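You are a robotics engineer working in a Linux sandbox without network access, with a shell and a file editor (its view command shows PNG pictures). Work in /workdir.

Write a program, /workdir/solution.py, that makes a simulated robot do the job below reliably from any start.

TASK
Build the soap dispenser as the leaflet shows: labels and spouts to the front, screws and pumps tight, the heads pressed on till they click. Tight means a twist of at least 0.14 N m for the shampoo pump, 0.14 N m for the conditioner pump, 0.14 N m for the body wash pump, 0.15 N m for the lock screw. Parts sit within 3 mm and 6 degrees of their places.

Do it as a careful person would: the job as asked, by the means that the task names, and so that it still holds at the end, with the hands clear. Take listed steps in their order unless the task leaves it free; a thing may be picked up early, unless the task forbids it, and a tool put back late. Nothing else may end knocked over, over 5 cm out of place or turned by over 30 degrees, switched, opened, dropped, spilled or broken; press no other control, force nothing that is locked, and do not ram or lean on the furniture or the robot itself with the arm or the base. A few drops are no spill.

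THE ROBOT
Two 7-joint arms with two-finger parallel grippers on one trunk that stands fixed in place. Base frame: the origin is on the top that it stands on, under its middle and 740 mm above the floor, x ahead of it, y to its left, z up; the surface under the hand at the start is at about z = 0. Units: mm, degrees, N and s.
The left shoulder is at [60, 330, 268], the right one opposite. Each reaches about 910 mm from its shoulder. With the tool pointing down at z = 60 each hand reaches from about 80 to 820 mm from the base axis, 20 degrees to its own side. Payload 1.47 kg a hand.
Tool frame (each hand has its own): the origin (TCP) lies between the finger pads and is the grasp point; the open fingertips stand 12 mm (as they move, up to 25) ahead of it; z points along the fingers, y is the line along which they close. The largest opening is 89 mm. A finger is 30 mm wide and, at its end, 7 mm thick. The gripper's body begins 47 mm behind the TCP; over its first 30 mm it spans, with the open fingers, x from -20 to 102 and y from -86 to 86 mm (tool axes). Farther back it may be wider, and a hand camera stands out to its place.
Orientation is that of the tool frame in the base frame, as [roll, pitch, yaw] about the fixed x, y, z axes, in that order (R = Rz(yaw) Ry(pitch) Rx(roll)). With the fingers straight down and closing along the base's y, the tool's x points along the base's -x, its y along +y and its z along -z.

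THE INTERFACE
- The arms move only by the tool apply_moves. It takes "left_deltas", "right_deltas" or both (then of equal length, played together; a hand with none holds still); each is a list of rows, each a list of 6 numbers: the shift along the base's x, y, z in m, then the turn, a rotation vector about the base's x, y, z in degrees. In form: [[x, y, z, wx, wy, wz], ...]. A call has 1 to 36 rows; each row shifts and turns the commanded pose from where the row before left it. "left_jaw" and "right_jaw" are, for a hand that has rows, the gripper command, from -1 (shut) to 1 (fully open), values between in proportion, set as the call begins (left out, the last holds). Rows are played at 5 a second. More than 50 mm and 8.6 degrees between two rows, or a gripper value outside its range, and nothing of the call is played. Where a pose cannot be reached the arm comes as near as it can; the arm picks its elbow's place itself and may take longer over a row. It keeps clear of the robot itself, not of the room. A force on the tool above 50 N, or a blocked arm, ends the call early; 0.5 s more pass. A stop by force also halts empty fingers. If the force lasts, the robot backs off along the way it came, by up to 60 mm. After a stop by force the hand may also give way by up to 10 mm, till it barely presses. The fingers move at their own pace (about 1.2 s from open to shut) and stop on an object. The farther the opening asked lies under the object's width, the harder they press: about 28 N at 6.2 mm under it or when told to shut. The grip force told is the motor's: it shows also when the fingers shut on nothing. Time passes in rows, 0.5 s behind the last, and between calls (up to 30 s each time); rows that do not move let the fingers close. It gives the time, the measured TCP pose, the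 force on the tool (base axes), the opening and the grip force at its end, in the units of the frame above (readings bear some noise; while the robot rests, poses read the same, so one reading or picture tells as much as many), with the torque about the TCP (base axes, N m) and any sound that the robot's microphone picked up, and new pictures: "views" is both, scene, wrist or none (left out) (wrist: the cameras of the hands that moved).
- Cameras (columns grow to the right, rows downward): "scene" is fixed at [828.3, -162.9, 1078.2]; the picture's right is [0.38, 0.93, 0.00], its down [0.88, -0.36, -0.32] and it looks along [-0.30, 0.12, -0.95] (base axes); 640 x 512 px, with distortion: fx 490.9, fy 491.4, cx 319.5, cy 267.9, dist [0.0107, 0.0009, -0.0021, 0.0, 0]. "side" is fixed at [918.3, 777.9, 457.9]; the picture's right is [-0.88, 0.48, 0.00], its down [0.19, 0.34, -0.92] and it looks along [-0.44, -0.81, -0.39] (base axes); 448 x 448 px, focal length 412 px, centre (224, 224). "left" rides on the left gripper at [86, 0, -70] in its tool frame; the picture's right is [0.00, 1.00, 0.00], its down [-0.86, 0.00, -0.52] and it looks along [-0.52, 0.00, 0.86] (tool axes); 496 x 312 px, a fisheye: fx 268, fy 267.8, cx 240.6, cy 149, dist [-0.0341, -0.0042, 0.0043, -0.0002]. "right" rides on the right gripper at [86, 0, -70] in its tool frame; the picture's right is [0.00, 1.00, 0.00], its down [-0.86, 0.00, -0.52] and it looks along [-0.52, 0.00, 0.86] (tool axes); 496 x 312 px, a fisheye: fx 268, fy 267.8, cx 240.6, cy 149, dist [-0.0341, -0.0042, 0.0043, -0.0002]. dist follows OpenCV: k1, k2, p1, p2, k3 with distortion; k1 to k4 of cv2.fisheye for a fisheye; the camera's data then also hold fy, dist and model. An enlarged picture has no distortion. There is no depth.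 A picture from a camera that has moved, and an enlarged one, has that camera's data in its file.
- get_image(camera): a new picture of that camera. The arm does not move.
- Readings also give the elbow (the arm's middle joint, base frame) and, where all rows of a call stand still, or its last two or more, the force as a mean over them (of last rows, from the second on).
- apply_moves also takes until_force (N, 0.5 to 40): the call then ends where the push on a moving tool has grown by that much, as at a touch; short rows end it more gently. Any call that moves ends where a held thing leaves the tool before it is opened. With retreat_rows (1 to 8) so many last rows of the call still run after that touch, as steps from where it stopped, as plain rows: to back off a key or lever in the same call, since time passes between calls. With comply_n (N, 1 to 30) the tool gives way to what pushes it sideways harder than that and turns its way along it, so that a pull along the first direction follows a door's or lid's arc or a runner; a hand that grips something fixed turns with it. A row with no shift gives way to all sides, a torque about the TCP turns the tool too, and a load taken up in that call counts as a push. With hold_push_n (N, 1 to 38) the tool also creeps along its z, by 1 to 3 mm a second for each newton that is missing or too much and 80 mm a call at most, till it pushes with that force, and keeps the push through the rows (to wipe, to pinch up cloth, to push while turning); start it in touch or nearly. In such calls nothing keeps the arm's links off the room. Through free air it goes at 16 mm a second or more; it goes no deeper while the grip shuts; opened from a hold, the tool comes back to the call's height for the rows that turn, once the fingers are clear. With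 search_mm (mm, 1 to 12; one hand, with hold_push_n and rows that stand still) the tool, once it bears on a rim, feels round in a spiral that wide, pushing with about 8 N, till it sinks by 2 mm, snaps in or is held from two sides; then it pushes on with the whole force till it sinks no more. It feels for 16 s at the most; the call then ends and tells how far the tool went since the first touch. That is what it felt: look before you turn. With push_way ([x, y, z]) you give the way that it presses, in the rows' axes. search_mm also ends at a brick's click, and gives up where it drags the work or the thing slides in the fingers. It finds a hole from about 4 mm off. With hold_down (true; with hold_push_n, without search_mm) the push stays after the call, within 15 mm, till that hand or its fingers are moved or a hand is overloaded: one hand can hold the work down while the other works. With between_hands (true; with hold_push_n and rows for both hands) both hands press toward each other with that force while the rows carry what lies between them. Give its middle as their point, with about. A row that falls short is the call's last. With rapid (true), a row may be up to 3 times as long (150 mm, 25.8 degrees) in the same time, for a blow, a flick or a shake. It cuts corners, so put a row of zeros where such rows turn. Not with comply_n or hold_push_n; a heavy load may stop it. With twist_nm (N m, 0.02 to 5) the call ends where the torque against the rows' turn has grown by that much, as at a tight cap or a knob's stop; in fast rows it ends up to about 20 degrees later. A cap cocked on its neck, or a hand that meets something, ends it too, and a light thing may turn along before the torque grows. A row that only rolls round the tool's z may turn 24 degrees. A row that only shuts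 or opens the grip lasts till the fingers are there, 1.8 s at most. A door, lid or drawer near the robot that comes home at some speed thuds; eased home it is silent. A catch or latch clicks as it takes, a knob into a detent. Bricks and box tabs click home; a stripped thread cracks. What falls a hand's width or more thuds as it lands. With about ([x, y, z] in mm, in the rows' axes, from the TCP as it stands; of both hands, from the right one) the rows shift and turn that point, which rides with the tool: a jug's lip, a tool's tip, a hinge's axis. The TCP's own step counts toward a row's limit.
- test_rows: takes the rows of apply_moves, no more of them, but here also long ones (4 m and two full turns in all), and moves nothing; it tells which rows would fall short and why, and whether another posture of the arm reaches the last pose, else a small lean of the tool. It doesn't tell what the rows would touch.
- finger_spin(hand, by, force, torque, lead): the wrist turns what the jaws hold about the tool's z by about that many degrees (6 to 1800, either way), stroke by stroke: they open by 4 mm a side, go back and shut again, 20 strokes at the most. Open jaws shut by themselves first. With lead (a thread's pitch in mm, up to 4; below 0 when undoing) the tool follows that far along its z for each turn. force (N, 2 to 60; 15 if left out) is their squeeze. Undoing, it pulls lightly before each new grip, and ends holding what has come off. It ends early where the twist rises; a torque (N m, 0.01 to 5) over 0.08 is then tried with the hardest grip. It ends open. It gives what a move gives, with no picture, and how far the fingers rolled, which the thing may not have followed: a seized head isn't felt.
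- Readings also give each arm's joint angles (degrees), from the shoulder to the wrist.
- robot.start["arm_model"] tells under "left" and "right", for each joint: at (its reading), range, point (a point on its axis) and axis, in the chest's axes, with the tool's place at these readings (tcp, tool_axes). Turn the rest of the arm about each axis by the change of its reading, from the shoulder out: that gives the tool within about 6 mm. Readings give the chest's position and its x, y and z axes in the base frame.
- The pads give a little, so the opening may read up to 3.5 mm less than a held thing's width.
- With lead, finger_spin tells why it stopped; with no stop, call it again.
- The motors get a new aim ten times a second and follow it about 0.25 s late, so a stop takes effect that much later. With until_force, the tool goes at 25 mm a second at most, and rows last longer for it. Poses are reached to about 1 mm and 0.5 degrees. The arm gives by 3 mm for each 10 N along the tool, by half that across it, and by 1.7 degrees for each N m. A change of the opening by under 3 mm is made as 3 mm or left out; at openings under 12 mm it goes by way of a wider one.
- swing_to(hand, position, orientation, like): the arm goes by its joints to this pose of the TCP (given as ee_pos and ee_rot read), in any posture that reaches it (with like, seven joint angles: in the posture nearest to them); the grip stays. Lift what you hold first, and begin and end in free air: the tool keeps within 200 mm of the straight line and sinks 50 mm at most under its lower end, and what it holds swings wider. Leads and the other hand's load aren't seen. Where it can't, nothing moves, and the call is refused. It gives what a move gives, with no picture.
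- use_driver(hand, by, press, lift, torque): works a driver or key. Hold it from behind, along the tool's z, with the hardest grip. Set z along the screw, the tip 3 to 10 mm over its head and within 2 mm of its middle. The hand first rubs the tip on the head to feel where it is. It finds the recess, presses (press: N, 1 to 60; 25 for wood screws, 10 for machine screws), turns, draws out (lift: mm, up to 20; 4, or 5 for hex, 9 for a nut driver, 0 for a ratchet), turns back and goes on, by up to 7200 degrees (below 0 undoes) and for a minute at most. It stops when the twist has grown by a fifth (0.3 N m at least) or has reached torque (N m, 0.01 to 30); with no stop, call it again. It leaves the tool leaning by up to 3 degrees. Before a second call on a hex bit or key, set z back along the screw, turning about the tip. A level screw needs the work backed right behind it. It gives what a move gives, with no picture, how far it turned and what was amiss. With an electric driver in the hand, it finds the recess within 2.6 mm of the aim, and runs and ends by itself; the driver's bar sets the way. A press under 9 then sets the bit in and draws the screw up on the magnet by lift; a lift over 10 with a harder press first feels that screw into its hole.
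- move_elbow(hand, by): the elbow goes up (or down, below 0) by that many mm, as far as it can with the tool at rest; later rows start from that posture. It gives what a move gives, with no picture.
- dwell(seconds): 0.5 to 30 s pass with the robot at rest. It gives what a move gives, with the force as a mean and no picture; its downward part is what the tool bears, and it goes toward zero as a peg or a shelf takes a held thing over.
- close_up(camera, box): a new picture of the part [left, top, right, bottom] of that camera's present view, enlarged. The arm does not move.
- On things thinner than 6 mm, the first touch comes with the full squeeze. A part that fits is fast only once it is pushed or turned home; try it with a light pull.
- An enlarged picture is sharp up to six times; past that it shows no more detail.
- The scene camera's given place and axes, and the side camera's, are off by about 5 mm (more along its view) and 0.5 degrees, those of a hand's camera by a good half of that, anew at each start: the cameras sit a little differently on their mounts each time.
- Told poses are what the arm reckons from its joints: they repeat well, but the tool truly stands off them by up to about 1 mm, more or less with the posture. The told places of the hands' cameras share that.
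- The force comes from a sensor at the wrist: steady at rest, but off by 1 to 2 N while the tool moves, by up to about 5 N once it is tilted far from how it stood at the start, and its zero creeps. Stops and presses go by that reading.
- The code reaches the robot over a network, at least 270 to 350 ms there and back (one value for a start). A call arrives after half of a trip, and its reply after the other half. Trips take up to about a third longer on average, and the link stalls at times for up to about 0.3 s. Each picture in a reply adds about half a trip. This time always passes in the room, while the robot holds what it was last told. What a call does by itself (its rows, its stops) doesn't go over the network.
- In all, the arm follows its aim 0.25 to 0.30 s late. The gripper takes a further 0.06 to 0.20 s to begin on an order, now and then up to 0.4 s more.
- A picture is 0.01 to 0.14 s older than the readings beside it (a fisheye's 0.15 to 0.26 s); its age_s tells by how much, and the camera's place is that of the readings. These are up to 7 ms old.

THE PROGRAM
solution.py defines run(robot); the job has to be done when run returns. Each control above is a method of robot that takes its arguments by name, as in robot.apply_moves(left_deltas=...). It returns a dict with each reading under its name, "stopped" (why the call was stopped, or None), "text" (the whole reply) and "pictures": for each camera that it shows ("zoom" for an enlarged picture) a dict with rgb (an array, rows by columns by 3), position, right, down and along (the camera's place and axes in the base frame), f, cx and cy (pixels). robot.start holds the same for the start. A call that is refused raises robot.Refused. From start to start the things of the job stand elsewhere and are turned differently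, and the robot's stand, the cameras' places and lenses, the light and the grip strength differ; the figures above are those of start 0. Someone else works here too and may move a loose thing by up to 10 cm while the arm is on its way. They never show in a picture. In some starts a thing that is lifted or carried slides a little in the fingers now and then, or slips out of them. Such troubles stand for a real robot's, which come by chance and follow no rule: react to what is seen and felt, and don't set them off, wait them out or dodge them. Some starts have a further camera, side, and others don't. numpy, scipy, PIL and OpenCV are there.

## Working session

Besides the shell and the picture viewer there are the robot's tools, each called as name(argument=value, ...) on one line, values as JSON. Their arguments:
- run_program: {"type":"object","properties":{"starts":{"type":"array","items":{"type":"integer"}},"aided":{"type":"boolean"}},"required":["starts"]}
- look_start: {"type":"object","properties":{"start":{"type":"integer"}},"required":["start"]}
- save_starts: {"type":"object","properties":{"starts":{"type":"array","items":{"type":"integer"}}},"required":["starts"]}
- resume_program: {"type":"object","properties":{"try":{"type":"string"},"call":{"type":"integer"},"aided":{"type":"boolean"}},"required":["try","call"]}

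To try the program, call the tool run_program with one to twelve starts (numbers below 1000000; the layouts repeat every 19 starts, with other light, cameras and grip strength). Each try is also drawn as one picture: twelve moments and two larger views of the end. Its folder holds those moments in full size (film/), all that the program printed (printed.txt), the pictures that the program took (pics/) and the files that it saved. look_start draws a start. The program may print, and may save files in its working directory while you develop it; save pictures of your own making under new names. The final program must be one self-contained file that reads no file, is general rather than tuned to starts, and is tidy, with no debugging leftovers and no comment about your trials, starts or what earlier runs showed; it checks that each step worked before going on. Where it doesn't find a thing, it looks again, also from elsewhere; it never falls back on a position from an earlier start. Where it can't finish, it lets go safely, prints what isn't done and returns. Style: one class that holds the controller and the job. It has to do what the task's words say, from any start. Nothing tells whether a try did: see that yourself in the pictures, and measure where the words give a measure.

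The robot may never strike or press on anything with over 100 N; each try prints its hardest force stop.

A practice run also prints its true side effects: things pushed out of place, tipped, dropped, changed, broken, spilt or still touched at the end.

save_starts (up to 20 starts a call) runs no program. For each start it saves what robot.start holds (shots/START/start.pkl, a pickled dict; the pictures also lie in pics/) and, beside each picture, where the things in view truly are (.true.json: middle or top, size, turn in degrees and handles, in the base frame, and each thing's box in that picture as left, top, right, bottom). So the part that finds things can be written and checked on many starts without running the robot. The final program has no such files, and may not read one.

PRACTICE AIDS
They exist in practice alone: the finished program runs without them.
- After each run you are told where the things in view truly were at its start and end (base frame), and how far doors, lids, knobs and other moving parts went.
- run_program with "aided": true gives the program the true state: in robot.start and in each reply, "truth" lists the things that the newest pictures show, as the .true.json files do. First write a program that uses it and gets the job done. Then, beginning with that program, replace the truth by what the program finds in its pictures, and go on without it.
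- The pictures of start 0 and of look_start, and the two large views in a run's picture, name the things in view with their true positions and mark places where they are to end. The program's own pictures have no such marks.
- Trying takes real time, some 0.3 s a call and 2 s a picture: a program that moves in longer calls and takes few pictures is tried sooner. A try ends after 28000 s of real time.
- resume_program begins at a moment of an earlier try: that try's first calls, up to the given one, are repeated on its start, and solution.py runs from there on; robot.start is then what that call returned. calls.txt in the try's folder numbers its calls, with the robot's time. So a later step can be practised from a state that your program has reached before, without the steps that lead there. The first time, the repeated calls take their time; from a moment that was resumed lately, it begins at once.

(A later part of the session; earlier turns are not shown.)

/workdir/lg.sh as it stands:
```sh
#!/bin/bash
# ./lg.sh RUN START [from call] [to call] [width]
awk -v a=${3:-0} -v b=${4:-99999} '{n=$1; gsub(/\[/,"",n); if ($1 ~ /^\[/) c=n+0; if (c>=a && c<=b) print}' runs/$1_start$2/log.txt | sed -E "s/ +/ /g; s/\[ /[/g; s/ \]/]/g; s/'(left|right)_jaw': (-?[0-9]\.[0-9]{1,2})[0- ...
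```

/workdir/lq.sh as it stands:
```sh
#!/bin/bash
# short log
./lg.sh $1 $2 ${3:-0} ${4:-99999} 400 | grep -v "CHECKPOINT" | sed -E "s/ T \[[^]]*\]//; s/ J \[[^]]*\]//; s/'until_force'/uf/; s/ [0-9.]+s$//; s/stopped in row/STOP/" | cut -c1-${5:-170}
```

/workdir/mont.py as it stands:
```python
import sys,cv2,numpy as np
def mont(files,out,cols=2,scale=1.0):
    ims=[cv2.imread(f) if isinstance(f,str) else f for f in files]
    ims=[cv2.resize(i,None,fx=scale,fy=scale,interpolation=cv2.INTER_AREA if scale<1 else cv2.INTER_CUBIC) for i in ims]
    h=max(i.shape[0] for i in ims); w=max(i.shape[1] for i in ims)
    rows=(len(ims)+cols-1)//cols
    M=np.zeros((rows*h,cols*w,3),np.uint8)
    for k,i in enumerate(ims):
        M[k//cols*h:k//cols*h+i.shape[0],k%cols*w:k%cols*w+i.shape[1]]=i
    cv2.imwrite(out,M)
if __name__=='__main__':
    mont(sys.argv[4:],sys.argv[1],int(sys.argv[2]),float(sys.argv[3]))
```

```bash
cd /workdir && grep -n "PLAN key\|PLAN.*key" runs/021_start184/log.txt | head -3 | cut -c1-250; ./lq.sh 021 184 381 410 200 | head -70
```

```text
561:[349 4576] PLAN key left w17.5 take 0.3 lean 8 wound 78 cost 0.7 
381 TRUE hex key [479.0, 127.0, 186.0] 3.0 tilt 0
381 l 4 t989 [483.1 127. 235.6] y3 l8.2 F [0.3 0.6 -0.4] gap 17.9 27.7 
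381 stroke (0.0, 0.0, 0) True 3.5
381 LOCKED [([646.0, 4.0, 115.0], -60.0), ([479.0, 127.0, 115.0], 34.0)]
381 STEP putting back the key t989
382 TRUE hex key [634.0, 458.0, 137.0] 90.0 tilt 3
382 l 16 t993 [634.8 459.4 190.] y90 l8.3 F [0.4 0.3 -0.3] gap 17.9 27.4 
383 TRUE hex key [635.0, 458.0, 137.0] 90.0 tilt 3
384 TRUE hex key [633.0, 457.0, 105.0] 90.0 tilt 3
384 l 4 t995 [633.3 458.9 158.6] y90 l8.1 F [0.3 0.5 -0.4] gap 17.9 28.0 
385 l 3 t997 [633.3 458.9 158.3] y90 l8.1 F [0.4 0.6 -0.3] gap 17.9 27.8 
386 TRUE body wash pump head [513.0, 340.0, 13.0] 90.0 tilt 0
386 TRUE hex key [633.0, 457.0, 100.0] 90.0 tilt 3
386 l 36 {uf: 3} t1000 [633.7 458.9 153.5] y90 l8.1 F [0.1 0.1 1.] gap 17.9 28.2 STOP 9 ( 
386 short key [0. 0.] 45.2
387 TRUE hex key [634.0, 457.0, 101.0] 90.0 tilt 4
387 l 3 t1001 [634.4 458.2 154.8] y90 l8.6 F [0.1 0.1 -0.1] gap 17.9 28.2 
388 TRUE hex key [634.0, 457.0, 100.0] 90.0 tilt 4
388 l 36 {uf: 3} t1003 [634.7 458.4 153.4] y90 l8.6 F [0.2 0.1 0.4] gap 17.9 28.0 STOP 5 ( 
388 short key [-0.9 0.] 45.1
389 TRUE hex key [633.0, 458.0, 102.0] 90.0 tilt 4
389 l 3 t1004 [634.2 459.6 155.] y90 l8.6 F [0.1 0.2 0.] gap 17.9 27.7 
390 TRUE hex key [633.0, 458.0, 100.0] 90.0 tilt 4
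390 l 36 {uf: 3} t1006 [633.8 459.1 153.7] y90 l8.6 F [0. 0.4 0.6] gap 17.9 28.1 STOP 5 ( 
390 short key [0.9 0.] 45.4
391 TRUE hex key [632.0, 457.0, 102.0] 90.0 tilt 3
391 l 3 t1008 [632.9 459.1 154.9] y90 l8.2 F [0.2 0.4 -0.3] gap 17.9 27.9 
392 TRUE hex key [633.0, 457.0, 100.0] 90.0 tilt 3
392 l 36 {uf: 3} t1010 [633.4 459.1 153.6] y90 l8.2 F [0.2 0.6 0.7] gap 17.9 27.6 STOP 5 ( 
392 short key [-0.45 0.78] 45.3
393 TRUE hex key [634.0, 457.0, 102.0] 90.0 tilt 3
393 l 3 t1011 [634.2 458.3 154.9] y90 l8.2 F [0.1 0.4 -0.2] gap 17.9 28.3 
394 TRUE hex key [634.0, 457.0, 100.0] 90.0 tilt 3
394 l 36 {uf: 3} t1013 [634.4 458.4 153.4] y90 l8.2 F [0.1 0.4 0.4] gap 17.9 27.6 STOP 5 ( 
394 short key [-0.45 -0.78] 45.1
395 TRUE hex key [633.0, 458.0, 102.0] 90.0 tilt 4
395 l 3 t1015 [633.9 459.5 155.2] y90 l8.6 F [0.4 0.3 -0.4] gap 17.9 27.9 
396 TRUE hex key [633.0, 458.0, 100.0] 90.0 tilt 4
396 l 36 {uf: 3} t1017 [633.8 459.4 153.4] y90 l8.6 F [0.1 0.5 0.5] gap 17.9 27.4 STOP 5 ( 
396 short key [0.45 0.78] 45.1
397 TRUE hex key [634.0, 458.0, 102.0] 90.0 tilt 3
397 l 3 t1018 [634.8 459.7 155.4] y90 l8.2 F [0. 0.4 -0.3] gap 17.9 28.1 
398 TRUE hex key [635.0, 458.0, 100.0] 90.0 tilt 3
398 l 36 {uf: 3} t1020 [635.1 459.5 153.5] y90 l8.2 F [0.2 0.7 0.6] gap 17.9 28.3 STOP 6 ( 
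398 short key [0.45 -0.78] 45.2
399 TRUE hex key [633.0, 456.0, 102.0] 90.0 tilt 3
399 l 3 t1022 [633.6 458.3 155.4] y90 l8.2 F [0.1 0.2 -0.3] gap 17.9 27.8 
400 TRUE hex key [633.0, 456.0, 100.0] 90.0 tilt 3
400 l 36 {uf: 3} t1024 [634.1 457.8 153.2] y90 l8.2 F [0.3 0.1 0.4] gap 17.9 27.9 STOP 5 ( 
400 short key [-1.8 0.] 44.9
401 TRUE hex key [632.0, 456.0, 102.0] 90.0 tilt 4
401 l 3 t1025 [632.8 457.5 155.] y90 l8.6 F [0.3 0.1 -0.2] gap 17.9 27.7 
402 TRUE hex key [632.0, 456.0, 100.0] 90.0 tilt 4
402 l 36 {uf: 3} t1027 [633.3 457.2 153.4] y90 l8.7 F [0.1 0. 0.3] gap 17.9 27.6 STOP 5 ( 
402 short key [-1.35 0.78] 45.1
403 TRUE hex key [634.0, 456.0, 101.0] 90.0 tilt 3
403 l 3 t1029 [634.7 457.8 154.8] y90 l8.1 F [0.1 0.2 -0.1] gap 17.9 27.6 
404 TRUE hex key [634.0, 456.0, 100.0] 90.0 tilt 3
404 l 36 {uf: 3} t1030 [635.1 457.4 153.4] y90 l8.2 F [0.1 0.3 0.7] gap 17.9 28.3 STOP 5 ( 
404 short key [-1.35 -0.78] 45.1
405 TRUE hex key [632.0, 459.0, 102.0] 90.0 tilt 3
405 l 4 t1032 [632.7 460.8 155.] y90 l8.2 F [0.3 0.2 -0.2] gap 17.9 27.7 
406 TRUE hex key [632.0, 459.0, 100.0] 90.0 tilt 3
406 l 36 {uf: 3} t1034 [632.9 460.9 153.3] y90 l8.2 F [0.1 0.5 0.6] gap 17.9 27.8 STOP 5 ( 
406 short key [1.35 0.78] 45.0
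407 TRUE hex key [634.0, 459.0, 102.0] 90.0 tilt 4
407 l 3 t1036 [635. 460.2 154.8] y90 l8.6 F [-0.1 0.2 -0.2] gap 17.9 28.2 
408 TRUE hex key [634.0, 459.0, 100.0] 90.0 tilt 4
408 l 36 {uf: 3} t1038 [635.2 460.5 153.5] y90 l8.6 F [0.2 0.4 0.8] gap 17.9 28.3 STOP 5 ( 
408 short key [1.35 -0.78] 45.2
```

```bash
cd /workdir && ./lq.sh 021 184 349 381 200 | cut -c1-150; grep -n "KEY\b" src/c_parts.py src/a_geom.py src/d_search.py | head -20
```

```text
349 fit66 second screw [478.68 126.97 102.82 -36.25 0.] d [-0.23 2.28 -0.2 0. 0. -0.] score 0.93
349 left second screw -0.2 True
349 STEP tightening the screws t926
349 LOCK first screw [([646.0, 4.0, 115.0], -52.0), ([479.0, 127.0, 115.0], 43.0)]
349 PLAN key left w17.5 take 0.3 lean 8 wound 78 cost 0.7 
350 l 20 {jaw -0.37} t932 [635.6 457.9 166.8] y90 l8.0 F [-0.1 0.3 0.1] gap 28.2 0.1 
351 fit67 key [633.97 454.82 4. 89.83 0.] d [1.42 2.06 0. 0. 0. -0.54] score 0.79
352 l 2 t935 [634. 459.2 147.9] y90 l8.1 F [0.3 -0.3 0.1] gap 28.2 0.0 
353 l 8 {uf: 6} t937 [634. 458.9 113.2] y90 l8.1 F [0.1 0.5 0.1] gap 28.2 0.1 
354 l 4 {uf: 3} t939 [633.9 458.9 110.1] y90 l8.1 F [0.2 0.2 0.4] gap 28.2 0.0 
355 TRUE body wash pump head [512.0, 340.0, 13.0] 90.0 tilt 0
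355 l 3 {jaw -1.0} t941 [633.9 458.9 110.2] y90 l8.1 F [0.2 0.2 0.5] gap 17.9 27.7 
356 TRUE hex key [634.0, 455.0, 80.0] 90.0 tilt 0
356 l 4 {uf: 7} t943 [634. 459. 129.9] y90 l8.1 F [0. -0.4 -0.3] gap 17.9 27.5 
357 TRUE hex key [633.0, 455.0, 113.0] 90.0 tilt 0
357 l 3 t944 [633.4 459. 162.8] y90 l8.1 F [0.2 0.3 -0.6] gap 17.9 27.4 
358 TRUE hex key [645.0, 3.0, 218.0] 9.0 tilt 0
358 l 17 t949 [649. 3.1 268.] y9 l8.1 F [0.3 0.2 -0.2] gap 17.9 28.1 
359 fit68 stand [551.38 49.38 0. -36.99 0.] d [0.29 2.15 0. 0. 0. -0.73] score 0.64
360 TRUE hex key [646.0, 3.0, 197.0] 8.0 tilt 1
360 l 3 t952 [650.5 3.3 247.7] y8 l7.6 F [0.2 0.7 -0.5] gap 17.9 27.2 
361 TRUE hex key [646.0, 2.0, 187.0] 8.0 tilt 1
361 l 3 {uf: 4.0} t954 [650.4 2.5 237.2] y8 l7.6 F [0.3 0.2 -0.6] gap 17.9 28.1 
362 fit69 first screw [646.38 2.62 103. -36.99 0.] d [0.24 -0.07 0. 0. 0. 0.] score 0.74
363 TRUE hex key [646.0, 3.0, 186.0] 8.0 tilt 1
363 l 3 t956 [650.6 3.2 236.3] y8 l8.1 F [-0.2 0.1 -0.4] gap 17.9 27.7 
364 tip -0.2 -0.2 c1.66
364 fit70 first screw [646.33 2.65 103. -36.99 0.] d [-0.07 -0. 0. 0. 0. -0.] score 0.90
365 TRUE hex key [646.0, 4.0, 185.0] 8.0 tilt 0
365 l 3 t958 [650.2 4.4 235.9] y8 l8.2 F [0.2 0.5 -0.5] gap 17.9 28.1 
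366 TRUE hex key [646.0, 4.0, 182.0] 8.0 tilt 0
366 l 11 {uf: 3} t960 [650.2 3.8 232.2] y8 l8.1 F [0.1 0.3 0.9] gap 17.9 28.0 STOP 8 ( 
367 l 4 t962 [649.9 3.9 232.2] y8 l8.3 F [0. 0.6 5.5] gap 17.9 28.0 
368 TRUE hex key [645.0, 4.0, 179.0] -36.0 tilt 0
368 l 21 {'twist_nm': 0.24} t966 [648.3 1.3 229.5] y-36 l8.7 F [0.7 0.4 1.1] gap 17.9 28.0 STOP 12 
368 TEXT STOP 12 (left hand): the torque grew by the amount asked; the commanded pose is now the measured one
369 TRUE hex key [645.0, 4.0, 185.0] -31.0 tilt 0
369 l 4 t968 [648.1 1.9 235.8] y-31 l8.7 F [0.3 0.2 -0.4] gap 17.9 27.3 
369 stroke (0.0, 0.0, 0) True 3.3
369 LOCKED [([646.0, 4.0, 115.0], -60.0), ([479.0, 127.0, 115.0], 43.0)]
369 LOCK second screw [([646.0, 4.0, 115.0], -60.0), ([479.0, 127.0, 115.0], 43.0)]
370 TRUE hex key [481.0, 130.0, 218.0] 12.0 tilt 0
370 l 10 t971 [485.5 131.3 267.7] y12 l8.0 F [0.1 0.1 -0.4] gap 17.9 28.0 
371 TRUE hex key [482.0, 130.0, 218.0] 12.0 tilt 0
371 fit71 stand [550.46 48.11 0. -37.02 0.] d [0.04 -1.57 0. 0. 0. -0.04] score 0.62
372 TRUE hex key [480.0, 128.0, 197.0] 13.0 tilt 1
372 l 3 t974 [484. 128.9 247.5] y13 l8.0 F [0.3 0.2 -0.3] gap 17.9 27.9 
373 TRUE hex key [480.0, 128.0, 187.0] 13.0 tilt 1
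373 l 3 {uf: 4.0} t976 [484.3 128.7 237.3] y13 l8.0 F [0.3 0.3 -0.2] gap 17.9 28.0 
374 TRUE hex key [480.0, 128.0, 188.0] 13.0 tilt 1
374 fit72 second screw [479.2 126.82 103. -37.02 0.] d [-0.07 -1.78 0. 0. 0. 0.] score 0.89
375 TRUE hex key [480.0, 127.0, 185.0] 12.0 tilt 0
375 l 3 t978 [483.4 127.6 235.1] y12 l8.5 F [0.2 0.4 -0.3] gap 17.9 28.3 
376 tip -0.4 -0.6 c1.29
376 fit73 second screw [479.11 126.56 103. -37.02 0.] d [0.08 -0.27 0. 0. 0. 0.] score 0.93
377 TRUE hex key [478.0, 127.0, 185.0] 13.0 tilt 1
377 l 3 t980 [482.5 127.2 235.1] y13 l8.0 F [0.3 0.4 -0.2] gap 17.9 27.9 
378 TRUE hex key [479.0, 127.0, 179.0] 13.0 tilt 1
378 l 10 {uf: 3} t983 [483.3 127.2 229.4] y13 l8.0 F [0.4 0.4 0.8] gap 17.9 27.6 STOP 10 
379 l 4 t985 [482.8 127.4 229.4] y13 l8.2 F [0.7 0.1 5.2] gap 17.9 27.8 
380 l 21 {'twist_nm': 0.24} t987 [482.7 126.4 229.3] y-1 l8.3 F [0.5 0.4 1.3] gap 17.9 28.0 STOP 5 ( 
380 TEXT STOP 5 (left hand): the torque grew by the amount asked; the commanded pose is now the measured one
381 TRUE hex key [479.0, 127.0, 186.0] 3.0 tilt 0
381 l 4 t989 [483.1 127. 235.6] y3 l8.2 F [0.3 0.6 -0.4] gap 17.9 27.7 
381 stroke (0.0, 0.0, 0) True 3.5
381 LOCKED [([646.0, 4.0, 115.0], -60.0), ([479.0, 127.0, 115.0], 34.0)]
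381 STEP putting back the key t989
src/c_parts.py:28:KEY = (rod(5.6, 0, 94), Solid(55.5, 17.5, 4, 94.3, 110.3))
src/c_parts.py:46:         "key": Part(KEY, TRAY_FLOOR, 110, 180, "yellow"),
```

```bash
cd /workdir && cat src/c_parts.py
```

```text
# ---------------------------------------------------------------- the parts

TRAY_FLOOR = 4.0
PLATE, POST_TOP, PAN_FLOOR, NECK_TOP, STEM_TOP = 10.0, 115.0, 4.0, 126.0, 139.0
POCKET_Y, POCKET_PITCH, POST_X, PAN_Y = 20.0, 62.0, 104.0, -34.0
COLOURS = ("orange", "green", "blue")  # from left to right, as on the leaflet
CHROMAS = {"orange": (0.39, -0.48), "green": (-0.37, -0.31), "blue": (-0.40, 0.45), "yellow": (0.22, -1.07)}

# Models stand on z = 0 with their front toward -y; a head's spout points along x.
STAND = (Solid(229.3, 118.9, 1, 0, PLATE, 0, 0.5),
         Solid(179.9, 53.8, 1.5, PLATE, 19.8, 0, POCKET_Y),
         *(Solid(47.3, 47.3, 0.1, PLATE, 19.9, k * POCKET_PITCH, POCKET_Y, "hole") for k in (-1, 0, 1)),
         Solid(177.3, 47.2, 1.5, PLATE, 13, 0, PAN_Y), Solid(171.1, 41.1, 0.1, PLATE, 13, 0, PAN_Y, "hole"),
         *(rod(13.9, PLATE, POST_TOP, k * POST_X, POCKET_Y) for k in (-1, 1)),
         *(rod(6, POST_TOP, POST_TOP, k * POST_X, POCKET_Y, "mark") for k in (-1, 1)))
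PAN = (Solid(169.8, 39.8, 2, 0, 14), Solid(164.2, 34.3, 0.1, PAN_FLOOR, 14, 0, 0, "hole"))
GRID = (Solid(161.8, 32, 1.5, 0, 3), Solid(24, 7.7, 1.5, 3, 23),
        *(Solid(4.5, 21.9, 0.1, 3, 3, side * (21.9 + 10.5 * k), 0, "mark") for side in (-1, 1) for k in range(6)))
FLASK = (Solid(45.8, 45.8, 4.9, 0.7, 104.7), rod(24.8, 104.7, NECK_TOP), rod(17.4, NECK_TOP, NECK_TOP, kind="mark"))
YOKE = (Solid(227.4, 39.7, 8.2, 0, 6), *(rod(27, 0, 6, k * POCKET_PITCH, 0, "hole") for k in (-1, 0, 1)),
        *(rod(7.3, 0, 6, k * POST_X, 0, "hole") for k in (-1, 1)))
SCREW = (rod(5.9, 0.3, 18), rod(9.8, 18, 23.5))
PUMP = (rod(4.2, 0, 82), rod(13, 92, 105), rod(32.8, 105.4, 121.2), rod(30, 123, 123, kind="mark"),
        rod(7.3, 123, 137.5), rod(5, STEM_TOP, STEM_TOP, kind="mark"))
HEAD = (rod(22, 0, 16), rod(19, 17.8, 17.8, kind="mark"), Solid(36, 7.9, 1.5, 12.5, 16, 28, 0))
KEY = (rod(5.6, 0, 94), Solid(55.5, 17.5, 4, 94.3, 110.3))
RIM = (Solid(280, 270, 10, 0, 11.5), Solid(270, 260, 5, TRAY_FLOOR, 11.5, 0, 0, "hole"))
FLASK_TRAY = (*RIM, *(Solid(8, 78, 0.5, TRAY_FLOOR, 14, k * 85) for k in (-1, 1)))
BLOCK, HOLDER = (20, -108), (90, -108)  # where a tray holds the screws and the key
PUMP_TRAY = (*RIM, Solid(171, 38, 1, 111, 116, 0, 105), *(Solid(9, 38, 1, TRAY_FLOOR, 111, k * 81, 105) for k in (-1, 1)),
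             Solid(71.8, 22, 2, TRAY_FLOOR, 16, *BLOCK), *(rod(6.6, 16, 16, x, -108, "mark") for x in (-2, 42)),
             Solid(31.7, 31.7, 2, TRAY_FLOOR, 44, *HOLDER))

# Parts on their sides, with their tops toward x and their bulk over the origin.
LYING = {"screw": shift(-11.9, 0, 2.4) @ turn(y=82), "flask": shift(-52.7, 0, 22.9) @ turn(y=90),
         "pump": shift(-113, 0, 8) @ turn(y=86)}

# Floor: the height at which a part waits. Level: the height of the outline that a search looks
# for. Period: the turn that leaves that outline the same.
Part = namedtuple("Part", "model floor level period colour posture", defaults=(None, np.eye(4)))
PARTS = {"stand": Part(STAND, 0, 14, 360),
         "pump tray": Part(PUMP_TRAY, 0, 11.5, 180), "flask tray": Part(FLASK_TRAY, 0, 11.5, 180),
         "yoke": Part(YOKE, 14, 6, 180), "grid": Part(GRID, TRAY_FLOOR, 3, 180), "pan": Part(PAN, TRAY_FLOOR, 14, 180),
         "key": Part(KEY, TRAY_FLOOR, 110, 180, "yellow"),
         **{f"{colour} flask": Part(FLASK, TRAY_FLOOR, 104, 90, colour) for colour in COLOURS},
         **{f"{colour} pump": Part(PUMP, 11, 122, 0, colour) for colour in COLOURS},
         **{f"{colour} head": Part(HEAD, TRAY_FLOOR, 17, 360, colour) for colour in COLOURS}}
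FALLEN = {f"{colour} {kind}": Part(model, TRAY_FLOOR, level, 360, colour, LYING[kind])
          for colour in COLOURS for kind, model, level in (("flask", FLASK, 42), ("pump", PUMP, 16))}
TRAYS = ("pump tray", "flask tray")
FIXTURES = ("stand", *TRAYS)
LONG_PARTS = ("pan", "grid", "yoke")
SCREWS = ("first screw", "second screw")
TABLE = ((250, 760), (-600, 600))

# The fingers close on this width, with the middle of their ends at this point, turned by one of
# the yaws and leaning by up to pitch. Period: the turn that does not matter to the part's seat.
# Depth: how far the part goes into its seat. Within: so near its seat it is past all it could
# catch on; for a head, so far under the height at which it stands on the rim of its socket.
Handling = namedtuple("Handling", "width point yaws pitch period depth within")
HANDLING = {"pan": Handling(2.8, (0, -18.6, 11.5), (0, 180), 10, 180, 3.5, 1.6),
            "grid": Handling(8, (0, 0, 16.5), (0, 180), 10, 180, 10, 3),
            "flask": Handling(46, (0, 0, 69), (0, 180), 12, 360, 10, 3),
            "yoke": Handling(40, (0, 0, 6.2), (0, 180), 0, 180, 21, 4),
            "screw": Handling(9.8, (0, 0, 24.5), (0,), 24, 30, 11.5, 3.5),
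            "pump": Handling(33, (0, 0, 115), (0,), 12, 30, 109, 1.9),
            "head": Handling(22, (0, 0, 8.5), (0, -15, 15, 180, 165, 195), 10, 360, 10, 1),
            "key": Handling(17.5, (0, 0, 86), (0,), 24, 180, 4, 2)}

# Long parts go in tipped by an angle about an edge this far from their middle. The edge is that
# of holes (way 1) or the part's own (way -1). With a slope, the end so far from the middle goes first.
Tipping = namedtuple("Tipping", "angle edge way slope end")
TIPPING = {"grid": Tipping(12, 16, -1, 4, 81), "yoke": Tipping(20, 13.5, 1, 0, 0)}


def kind_of(name):
    return name.split()[-1]


def model_of(name):
    return SCREW if name in SCREWS else PARTS[name].model


def upright(pose):
    return lean_of(pose) < 45


def turned(pose, period):
    """A pose at all the turns about its upright axis that are a period apart."""
    return [pose @ turn(z=spin) for spin in range(0, 360, period if upright(pose) else 360)]


# ---------------------------------------------------------------- the arms

SIDES = {"left": 1, "right": -1}
CAMERA = shift(86.2, 0, -70.35) @ turn(y=-31.15) @ turn(z=90)  # a hand camera in the tool's frame
POSTURE = [0, -30, -20, 125, -10, 82, 10]  # the joint angles of an arm that waits aside
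LONGEST = 640.0  # from a shoulder to its wrist
CORNER = 10.5    # from the middle of a finger's end to the centre of a rounded corner

Hold = namedtuple("Hold", "pose width opening cost")  # the pose is the tool's in a part's frame


def fingertip(gap):
    """How far the fingertips stand ahead of the TCP at an opening."""
    return math.sqrt(55 ** 2 - ((gap - 17) / 2) ** 2) - 29.5


@lru_cache(maxsize=None)
def gripper(gap):
    """The hand in the tool's frame: fingers, links, body, the box on its back and, last, the camera."""
    tip = fingertip(gap)
    fingers = (Solid(width, depth, 0.1, tip - back, tip - front, 0, side * (gap + depth) / 2) for side in (-1, 1)
               for width, depth, front, back in ((24, 7, 0, 3), (31, 7, 3, 9), (31, 13.5, 9, 45),
                                                 (26, 30, 45, 58), (18, 46, 58, 85)))
    return (*fingers, Solid(52, 104, 12, -80, -47), Solid(64, 104, 16, -115, -80), Solid(76, 104, 20, -150, -115),
            Solid(24, 40, 0.1, -118, -80, -45), Solid(50, 12, 0.1, -130, -88, 60), Solid(34, 28, 0.1, -98, -66, 95))


def opening_for(width):
    return max(round(width + 10), 14)


def grasp(point, yaw, pitch, width, offset=0.0, roll=0.0):
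    """The tool's pose with the fingers' ends, or a place this offset from their middle, at a point.

    Rolled, it stands back as far as its lower finger would sink.
    """
    back = abs(math.tan(math.radians(roll))) * (width / 2 + 8)
    return shift(*point) @ downward(yaw) @ turn(x=roll) @ turn(y=pitch) @ shift(-offset, 0, 5 - back - fingertip(width))


@lru_cache(maxsize=None)
def holds(kind):
    """The ways to hold a kind of part."""
    width, point, yaws, steepest = HANDLING[kind][:4]
    if kind == "key":  # leaning, the hand reaches farther; it grips so near the handle's end that it sees the tip
        return [Hold(grasp(np.add(point, (0.9 * pitch, 0, 0)), 0, pitch, width), width, opening_for(width), 0)
                for pitch in np.linspace(0, steepest, 4)]
    pitches = np.linspace(-steepest, steepest, 2 * math.ceil(steepest / 12) + 1)
    result = [Hold(grasp(point, yaw, pitch, width, offset), width, opening_for(width), (abs(wrap(yaw, 180)) + abs(offset)) / 30)
              for yaw in yaws for pitch in pitches for offset in ((0, -7, 7) if kind in ("head", "screw") else (0,))]
    if kind in ("flask", "pump"):  # aslant to lift it from its side, or square to turn it round on the floor
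        result += [Hold(grasp(np.add(point, (-raised, 0, 0)), yaw, pitch * way, width), width, opening_for(width), 0)
                   for yaw, way in ((0, 1), (180, -1)) for pitch in (38, 45, 52, 75, 90) for raised in (2, 8)]
    if kind == "head":  # with the fingers' lower corners, to fetch it from beside something tall
        result += [Hold(grasp(point, yaw, way * pitch, width, -way * CORNER), width, opening_for(width), 1)
                   for yaw in yaws for way in (-1, 1) for pitch in (28, 45)]
    if kind == "screw":
        # A lying screw is pinched with the fingers' lower corners: across its head or from end to end.
        head, middle = (8.7, 0, 5.7), (0, 0, 5.7)
        lying = [(head, 180, pitch, width, -CORNER, 0) for pitch in (45, 52)]
        for pitch, side in [(0, 0)] + [(way * pitch, -way) for pitch in (0, 12, 24) for way in (-1, 1)]:
            lying += [(head, yaw, pitch, width, CORNER * side, roll) for yaw in (0, 180) for roll in (0, -9, 9)]
            lying += [(middle, 90 * way + askew, pitch, 24, (CORNER + 3) * side, roll * way)
                      for way in (-1, 1) for askew in (0, -14, 14) for roll in (0, -9)]
        result += [Hold(inv(LYING[kind]) @ grasp(*grip), grip[3], round(grip[3] + 5),
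                        grip[3] / 20 + (abs(grip[5]) + abs(wrap(grip[1], 90))) / 5) for grip in lying]
    return result


def shoulder(hand):
    return np.array([60.0, 330.0 * SIDES[hand], 268.0])


def arm_line(hand, pose):
    """Points along the wrist and the forearm behind the tool; the first is where these two meet."""
    joint, *wrist = apply(pose, [[0, 0, -247], [0, 0, -190], [0, 0, -275]])
    arm = joint - shoulder(hand)
    across = arm - (arm @ pose[:3, 2]) * pose[:3, 2]
    joint = joint - 76 * across / np.linalg.norm(across)
    length = np.linalg.norm(joint - shoulder(hand))
    elbow = (joint + shoulder(hand)) / 2 + [0, 0, 0.4 * math.sqrt(max(LONGEST ** 2 - length ** 2, 0))]
    return np.array([joint, *wrist, *(joint + share * (elbow - joint) for share in (0.3, 0.6))])


def bearing(hand, pose):
    return heading(pose[:3, 3] - shoulder(hand))


def tool_yaw(pose):
    return heading(pose[:, 1]) + 90


def wrist_turn(hand, pose):
    """How far the tool is turned from the middle of the wrist's range."""
    return wrap(tool_yaw(pose) - bearing(hand, pose))


def strain(hand, pose, gap, rise, reliefs):
    """How awkward it is to come down on a pose from this rise; infinite if the arm cannot.

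    The reliefs hold the things round about with a tight, a wide and a broad margin.
    """
    lean, wound = 180 - lean_of(pose), abs(wrist_turn(hand, pose))
    if lean > 55 or wound > 160 - 0.8 * lean:
        return np.inf
    joints = arm_line(hand, pose)
    stretch = max(np.linalg.norm(joints[0] + [0, 0, up] - shoulder(hand)) for up in (0, rise))
    if stretch > LONGEST or headroom(reliefs[2], joints).min() < 55:
        return np.inf
    if joints[0, 2] < 250 and joints[0, 1] * SIDES[hand] < 150:  # so low, the forearm has to stay on its own side
        return np.inf
    forearm = (joints[0] - joints[-1]) / np.linalg.norm(joints[0] - joints[-1])
    if forearm[2] * (forearm @ pose[:3, 2]) - pose[2, 2] < 0.15 * np.linalg.norm(forearm[:2]):  # the wrist would flip over
        return np.inf
    local = surface(gripper(gap))
    points = apply(pose, local)
    tight, wide = headroom(reliefs[0], points), headroom(reliefs[1], points)
    if tight.min() < 0.2 or wide[local[:, 2] < -30].min() < 2.5:
        return np.inf
    cramped = 0.02 * (wide < 0).sum() + 5 * (wide.min() < -30)
    return (wound / 115) ** 4 + (lean / 25) ** 2 + (max(stretch - 580, 0) / 50) ** 2 + cramped
```

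```bash
cd /workdir && grep -n "^38[2-9]\|^39[0-2]" runs/021_start184/calls.txt | cut -c1-200; ls runs/021_start184/pics | wc -l; ls runs/021_start184/pics | tail -30; cat src/d_search.py | sed -n '/def bright_tip/,/^def [a-z]/p'; cat dev/fitlib.py; cat dev/harness.py | head -70
```

```text
382:382 993.0 s apply_moves
383:383 993.5 s close_up
384:384 995.4 s apply_moves
385:385 996.8 s apply_moves
386:386 999.5 s apply_moves
387:387 1001.0 s apply_moves
388:388 1002.9 s apply_moves
389:389 1004.4 s apply_moves
390:390 1006.4 s apply_moves
391:391 1007.9 s apply_moves
392:392 1009.9 s apply_moves
190
428_zoom.json
428_zoom.png
477_zoom.json
477_zoom.png
481_zoom.json
481_zoom.png
482_zoom.json
482_zoom.png
483_zoom.json
483_zoom.png
486_zoom.json
486_zoom.png
535_zoom.json
535_zoom.png
539_zoom.json
539_zoom.png
540_zoom.json
540_zoom.png
541_zoom.json
541_zoom.png
544_zoom.json
544_zoom.png
593_zoom.json
593_zoom.png
597_zoom.json
597_zoom.png
649_zoom.json
649_zoom.png
698_zoom.json
698_zoom.png
def bright_tip(view, key):
    """Where a key's tip stands out best against a dark ground: x and y in the key's frame, and the contrast.

    The camera looks down on the key from the side of its x.
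    """
    angles = np.radians(np.arange(-90, 91, 15))
    arc = np.column_stack([np.cos(angles), np.sin(angles), 0 * angles])
    spots = np.array(list(product(np.arange(-9, 9.1, 0.2), np.arange(-4, 4.1, 0.2), [0])))
    light = np.log(view["image"][..., 2] + 14.0)  # in blue, the yellow handle is dark too

    def ring(radius, height):
        return sample(light, project(view, apply(key, spots[:, None] + radius * arc + [0, 0, height])))

    contrasts = (np.min([ring(2.0, height) for height in (0, 3, 6)], 0) - ring(3.1, 0)).mean(1)
    return spots[contrasts.argmax(), :2], contrasts.max()
exec(open('/workdir/dev/vis.py').read())
def six(p): return np.array([*p[:3,3],*Rotation.from_matrix(p[:3,:3]).as_rotvec(degrees=True)])
def M(m): return tuple(Solid(*s) for s in m)
def load(run):
    F=pickle.load(open((glob.glob(f"/workdir/runs/{run}/fits.pkl")+glob.glob(f"/workdir/runs/{run}*/fits.pkl"))[0],'rb'))
    for f in F:
        f['model']=M(f['model']); f['others']=[(M(m),p) for m,p in f['others']]
        f['views']=[review(v) for v in f['views']]
    return F


# ================= development harness (not part of the final program)
import pickle, time, traceback, base64, zlib, os
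np.set_printoptions(suppress=True, precision=2, linewidth=170)
def xyzw(p): return np.array([*p[:3,3],yaw_of(p),lean_of(p)])
def six(p): return np.array([*p[:3,3],*Rotation.from_matrix(p[:3,:3]).as_rotvec(degrees=True)])
def draw(view,items,gain=1.3,others=()):
    im=(255*(np.clip(view['rgb'][...,::-1],0,255)/255.)**(1/gain)).astype(np.uint8).copy()
    for model,pose in items:
        pts,px,n=visible_edges(view,model,pose,spacing(model),others)
        if not len(pts): continue
        o,t=nearest_edges(view,px,n,max(.45/grain(view,apply(pose,pts.mean(0))),1))
        for p,k in zip(px,t): cv2.circle(im,tuple(int(v) for v in p*16),14,(0,255,0) if k>.5 else(0,0,255),-1,cv2.LINE_AA,4)
    return im
def slim(v): return {k:x for k,x in v.items() if k not in('image','fields')}
T0=time.time(); LOG=[]; FITS=[]; COUNT=[0]; LOUD=[False]
def log(*a):
    line=f'[{COUNT[0]} {time.time()-T0:.0f}] '+' '.join(str(x) for x in a); LOG.append(line)
    if LOUD[0]: print(line)
    open('log.txt','a').write(line+'\n')
_fit=fit; PEND=[]; SAVE=[True]
def fit(views,model,pose,spans,others=(),step=1.0,pivot=None):
    r=_fit(views,model,pose,spans,others,step,pivot)
    PEND.append((views,model,pose,spans,others,step,pivot,r)); return r
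def flush(tag,pose=None):
    if not PEND: return
    views,model,start,spans,others,step,pivot,r=max(PEND,key=lambda p:p[7][1]) if pose is None else min(PEND,key=lambda p:np.abs(p[7][0]-pose).sum()); PEND.clear()
    k=len(FITS); FITS.append(dict(tag=tag,views=[slim(v) for v in views],model=[tuple(s) for s in model],start=start,spans=spans,others=[([tuple(s) for s in m],p) for m,p in others],step=step,pivot=pivot,pose=r[0],score=r[1],call=COUNT[0]))
    for v in FITS[-1]['views']: v['screens']=[([tuple(s) for s in m],p) for m,p in v['screens']]
    log(f'  fit{k}',tag,xyzw(r[0]),'d',six(inv(start)@r[0]),f'score {r[1]:.2f}')
    im=draw(views[-1],[(model,r[0])],others=others); cv2.putText(im,f'{k} c{COUNT[0]} {tag} {r[1]:.2f}',(3,14),0,.5,(0,255,255),1); cv2.imwrite(f'fit{k:03}.jpg',im)
class TimeUp(BaseException): pass
class Dev(Builder):
    truth={}
    def call(self,control,**a):
        COUNT[0]+=1
        if self.state['t']>self.cap: self.cap=1e9; raise TimeUp()
        r=Builder.call(self,control,**a)
        for t in r.get('truth') or []:
            old=self.truth.get(t['name']); self.truth[t['name']]=t
            if t['name']!='lock screw' and old and np.abs(np.array(old['centre'])-t['centre']).max()>0.5 and 'tray' not in t['name'] and 'towel' not in t['name'] and 'leaflet' not in t['name']: log('      TRUE',t['name'],t['centre'],t['yaw'],'tilt',t['tilt'])
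        sc=[(t['centre'],t['tilt']) for t in r.get('truth') or [] if t['name']=='lock screw']
        new=[x for x in sc if x not in self.truth.setdefault('screws',[])]
        if new: self.truth['screws']+=new; log('      TRUE screw',new)
        if control not in('get_image','close_up'):
            h='left' if any('left' in str(k) for k in list(a)+[a.get('hand')]) else 'right'
            opts={k:v for k,v in a.items() if 'deltas' not in k}
            extra={k:v for k,v in r.items() if k not in self.robot.start and k!='truth' and 'so far' not in k and 'mean force' not in k and 'joints allow' not in k and not k.startswith('stopped in') and not (control=='move_elbow' and 'out of reach' in k)}
            if control=='test_rows': log('   ',r['text'][:600].replace('\n',' / '))
            else: log('   ',h[0],control if control!='apply_moves' else len(a[h+'_deltas']),opts or '',f"t{r['t']:.0f}",xyzw(self.reading(h))[:3],f'y{tool_yaw(self.reading(h)):.0f} l{180-lean_of(self.reading(h)):.1f}','F',np.array(r[h+'_wrist_force']),'T',np.array(r[h+'_torque']),'gap',r[h+'_finger_gap'],r[h+'_gripper_force'],'J',[round(j) for j in r[h+'_joint angles']],(r['stopped'] or '')[:18],extra or '')
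            if control not in('apply_moves','test_rows','move_elbow') or (r['stopped'] and 'as much as was asked' not in r['stopped']): log('      TEXT',' / '.join(l for l in r['text'].split('\n') if not l.startswith(('left_','right_','chest','t:','left joints','right joints')))[:500])
        return r
    def note(self,what,*a):
        if what=='calibrated': log('mount',a[0],six(a[1]),'stand',xyzw(a[2]),np.round(a[3],2)); PEND.clear()
        elif what=='find':
            f=sorted(a[1],key=lambda x:-x[1]); log('find',a[0],xyzw(f[0][0]),np.array([x[1] for x in f[:4]])); PEND.clear()
        elif what in('inspect','examined'):
            p,x=a[-2:]; log(what,xyzw(p@shift(z=12*(what=='inspect'))),round(x,2)); flush(what,p)
        elif what=='plan':
            name,(hand,hold),take,cost,start,goal,aside=a; t=start@hold.pose
            log('PLAN',name,hand,f'w{hold.width} take {take:.1f} lean {180-lean_of(t):.0f} wound {wrist_turn(hand,t):.0f} cost {cost:.1f}','ASIDE '+str(xyzw(goal)) if aside else '')
        elif what=='tip':
            v,key,x,y,c=a; log(f'tip {x:+.1f} {y:+.1f} c{c:.2f}'); best=key@shift(x,y); px=project(v,best[None,:3,3])[0]; k=300/(24/grain(v,best[:3,3]))
            A=np.array([[k,0,150-k*px[0]],[0,k,150-k*px[1]]]); im=(255*(np.clip(cv2.warpAffine(v['rgb'].astype(np.float32),A,(300,300),flags=cv2.INTER_CUBIC)[...,::-1],0,255)/255)**.6).astype(np.uint8).copy()
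            an=np.radians(np.arange(30,390,60))
            for p in project(v,apply(best,np.column_stack([np.cos(an),np.sin(an),0*an])*2.85))@A[:,:2].T+A[:,2]: cv2.circle(im,tuple(int(x) for x in p),1,(0,0,255),-1)
            cv2.putText(im,f'c{COUNT[0]} {x:+.1f} {y:+.1f} {c:.2f}',(3,14),0,.5,(0,255,255),1); cv2.imwrite(f'tip{COUNT[0]:04}.jpg',im)
        elif what=='shove': log('SHOVE',a[:3],[xyzw(p) for p in a[3:] if p is not None])
        else: log(what,*[six(x) if getattr(x,'shape',0)==(4,4) else x for x in a])
```

```bash
cd /workdir && ls runs/021_start184/pics | grep -E "^3[5-9]" | tr '\n' ' '; python3 mont.py /tmp/m.jpg 3 1 runs/021_start184/pics/383_zoom.png runs/021_start184/pics/376_zoom.png runs/021_start184/pics/351_zoom.png runs/021_start184/pics/374_zoom.png; python3 -c "
from PIL import Image
print(Image.open('/tmp/m.jpg').size)"
```

```text
389_zoom.json 389_zoom.png 390_zoom.json 390_zoom.png 392_zoom.json 392_zoom.png 394_zoom.json 394_zoom.png (1200, 900)[ WARN:0@0.024] global loadsave.cpp:275 findDecoder imread_('runs/021_start184/pics/383_zoom.png'): can't open/read file: check file path/integrity
[ WARN:0@0.024] global loadsave.cpp:275 findDecoder imread_('runs/021_start184/pics/376_zoom.png'): can't open/read file: check file path/integrity
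[ WARN:0@0.024] global loadsave.cpp:275 findDecoder imread_('runs/021_start184/pics/351_zoom.png'): can't open/read file: check file path/integrity
[ WARN:0@0.024] global loadsave.cpp:275 findDecoder imread_('runs/021_start184/pics/374_zoom.png'): can't open/read file: check file path/integrity
Traceback (most recent call last):
  File "/workdir/mont.py", line 12, in <module>
    mont(sys.argv[4:],sys.argv[1],int(sys.argv[2]),float(sys.argv[3]))
    ~~~~^^^^^^^^^^^^^^^^^^^^^^^^^^^^^^^^^^^^^^^^^^^^^^^^^^^^^^^^^^^^^^
  File "/workdir/mont.py", line 4, in mont
    ims=[cv2.resize(i,None,fx=scale,fy=scale,interpolation=cv2.INTER_AREA if scale<1 else cv2.INTER_CUBIC) for i in ims]
         ~~~~~~~~~~^^^^^^^^^^^^^^^^^^^^^^^^^^^^^^^^^^^^^^^^^^^^^^^^^^^^^^^^^^^^^^^^^^^^^^^^^^^^^^^^^^^^^^^
cv2.error: OpenCV(4.12.0) /io/opencv/modules/imgproc/src/resize.cpp:4208: error: (-215:Assertion failed) !ssize.empty() in function 'resize'
```

```bash
cd /workdir && ls runs/021_start184/pics | grep png | sed 's/_zoom.png//; s/.png//' | tr '\n' ' '; echo; grep -n "close_up\|get_image" runs/021_start184/calls.txt | awk '{print $1}' | cut -d: -f1 | tr '\n' ' '
```

```text
000_left 000_right 000_scene 000_side 006 007 008 012 015 017 020 025 027 030_right 034 037 045 049 072 077 085_left 088 100 105 107 115 118 125 128 130 139 142 148 150 152 160 163 169 172 180 183 192 194 195 196 199 201 203 206 208 210 213 221 224 230 232 234 237 244 247 252 255 256 258 318 319 321 323 324 326 389 390 392 394 403 406 408 415 418 420 428 477 481 482 483 486 535 539 540 541 544 593 597 649 698 
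4 5 6 9 11 13 15 18 20 22 25 27 34 37 56 60 67 70 80 84 86 93 96 102 104 106 114 117 122 124 126 133 136 141 144 151 154 162 164 165 166 168 170 172 174 176 178 180 188 191 196 198 200 202 209 212 217 219 220 222 278 279 281 283 284 286 346 347 349 351 359 362 364 371 374 376 383 431 435 436 437 439 487 491 492 493 495 543 547 598 646 
```

```bash
cd /workdir && P=runs/021_start184/pics; python3 mont.py /tmp/m.jpg 3 0.9 $P/428_zoom.png $P/420_zoom.png $P/394_zoom.png $P/477_zoom.png $P/486_zoom.png $P/544_zoom.png; python3 -c "
from PIL import Image
print(Image.open('/tmp/m.jpg').size)"
```

```text
(1728, 922)
```

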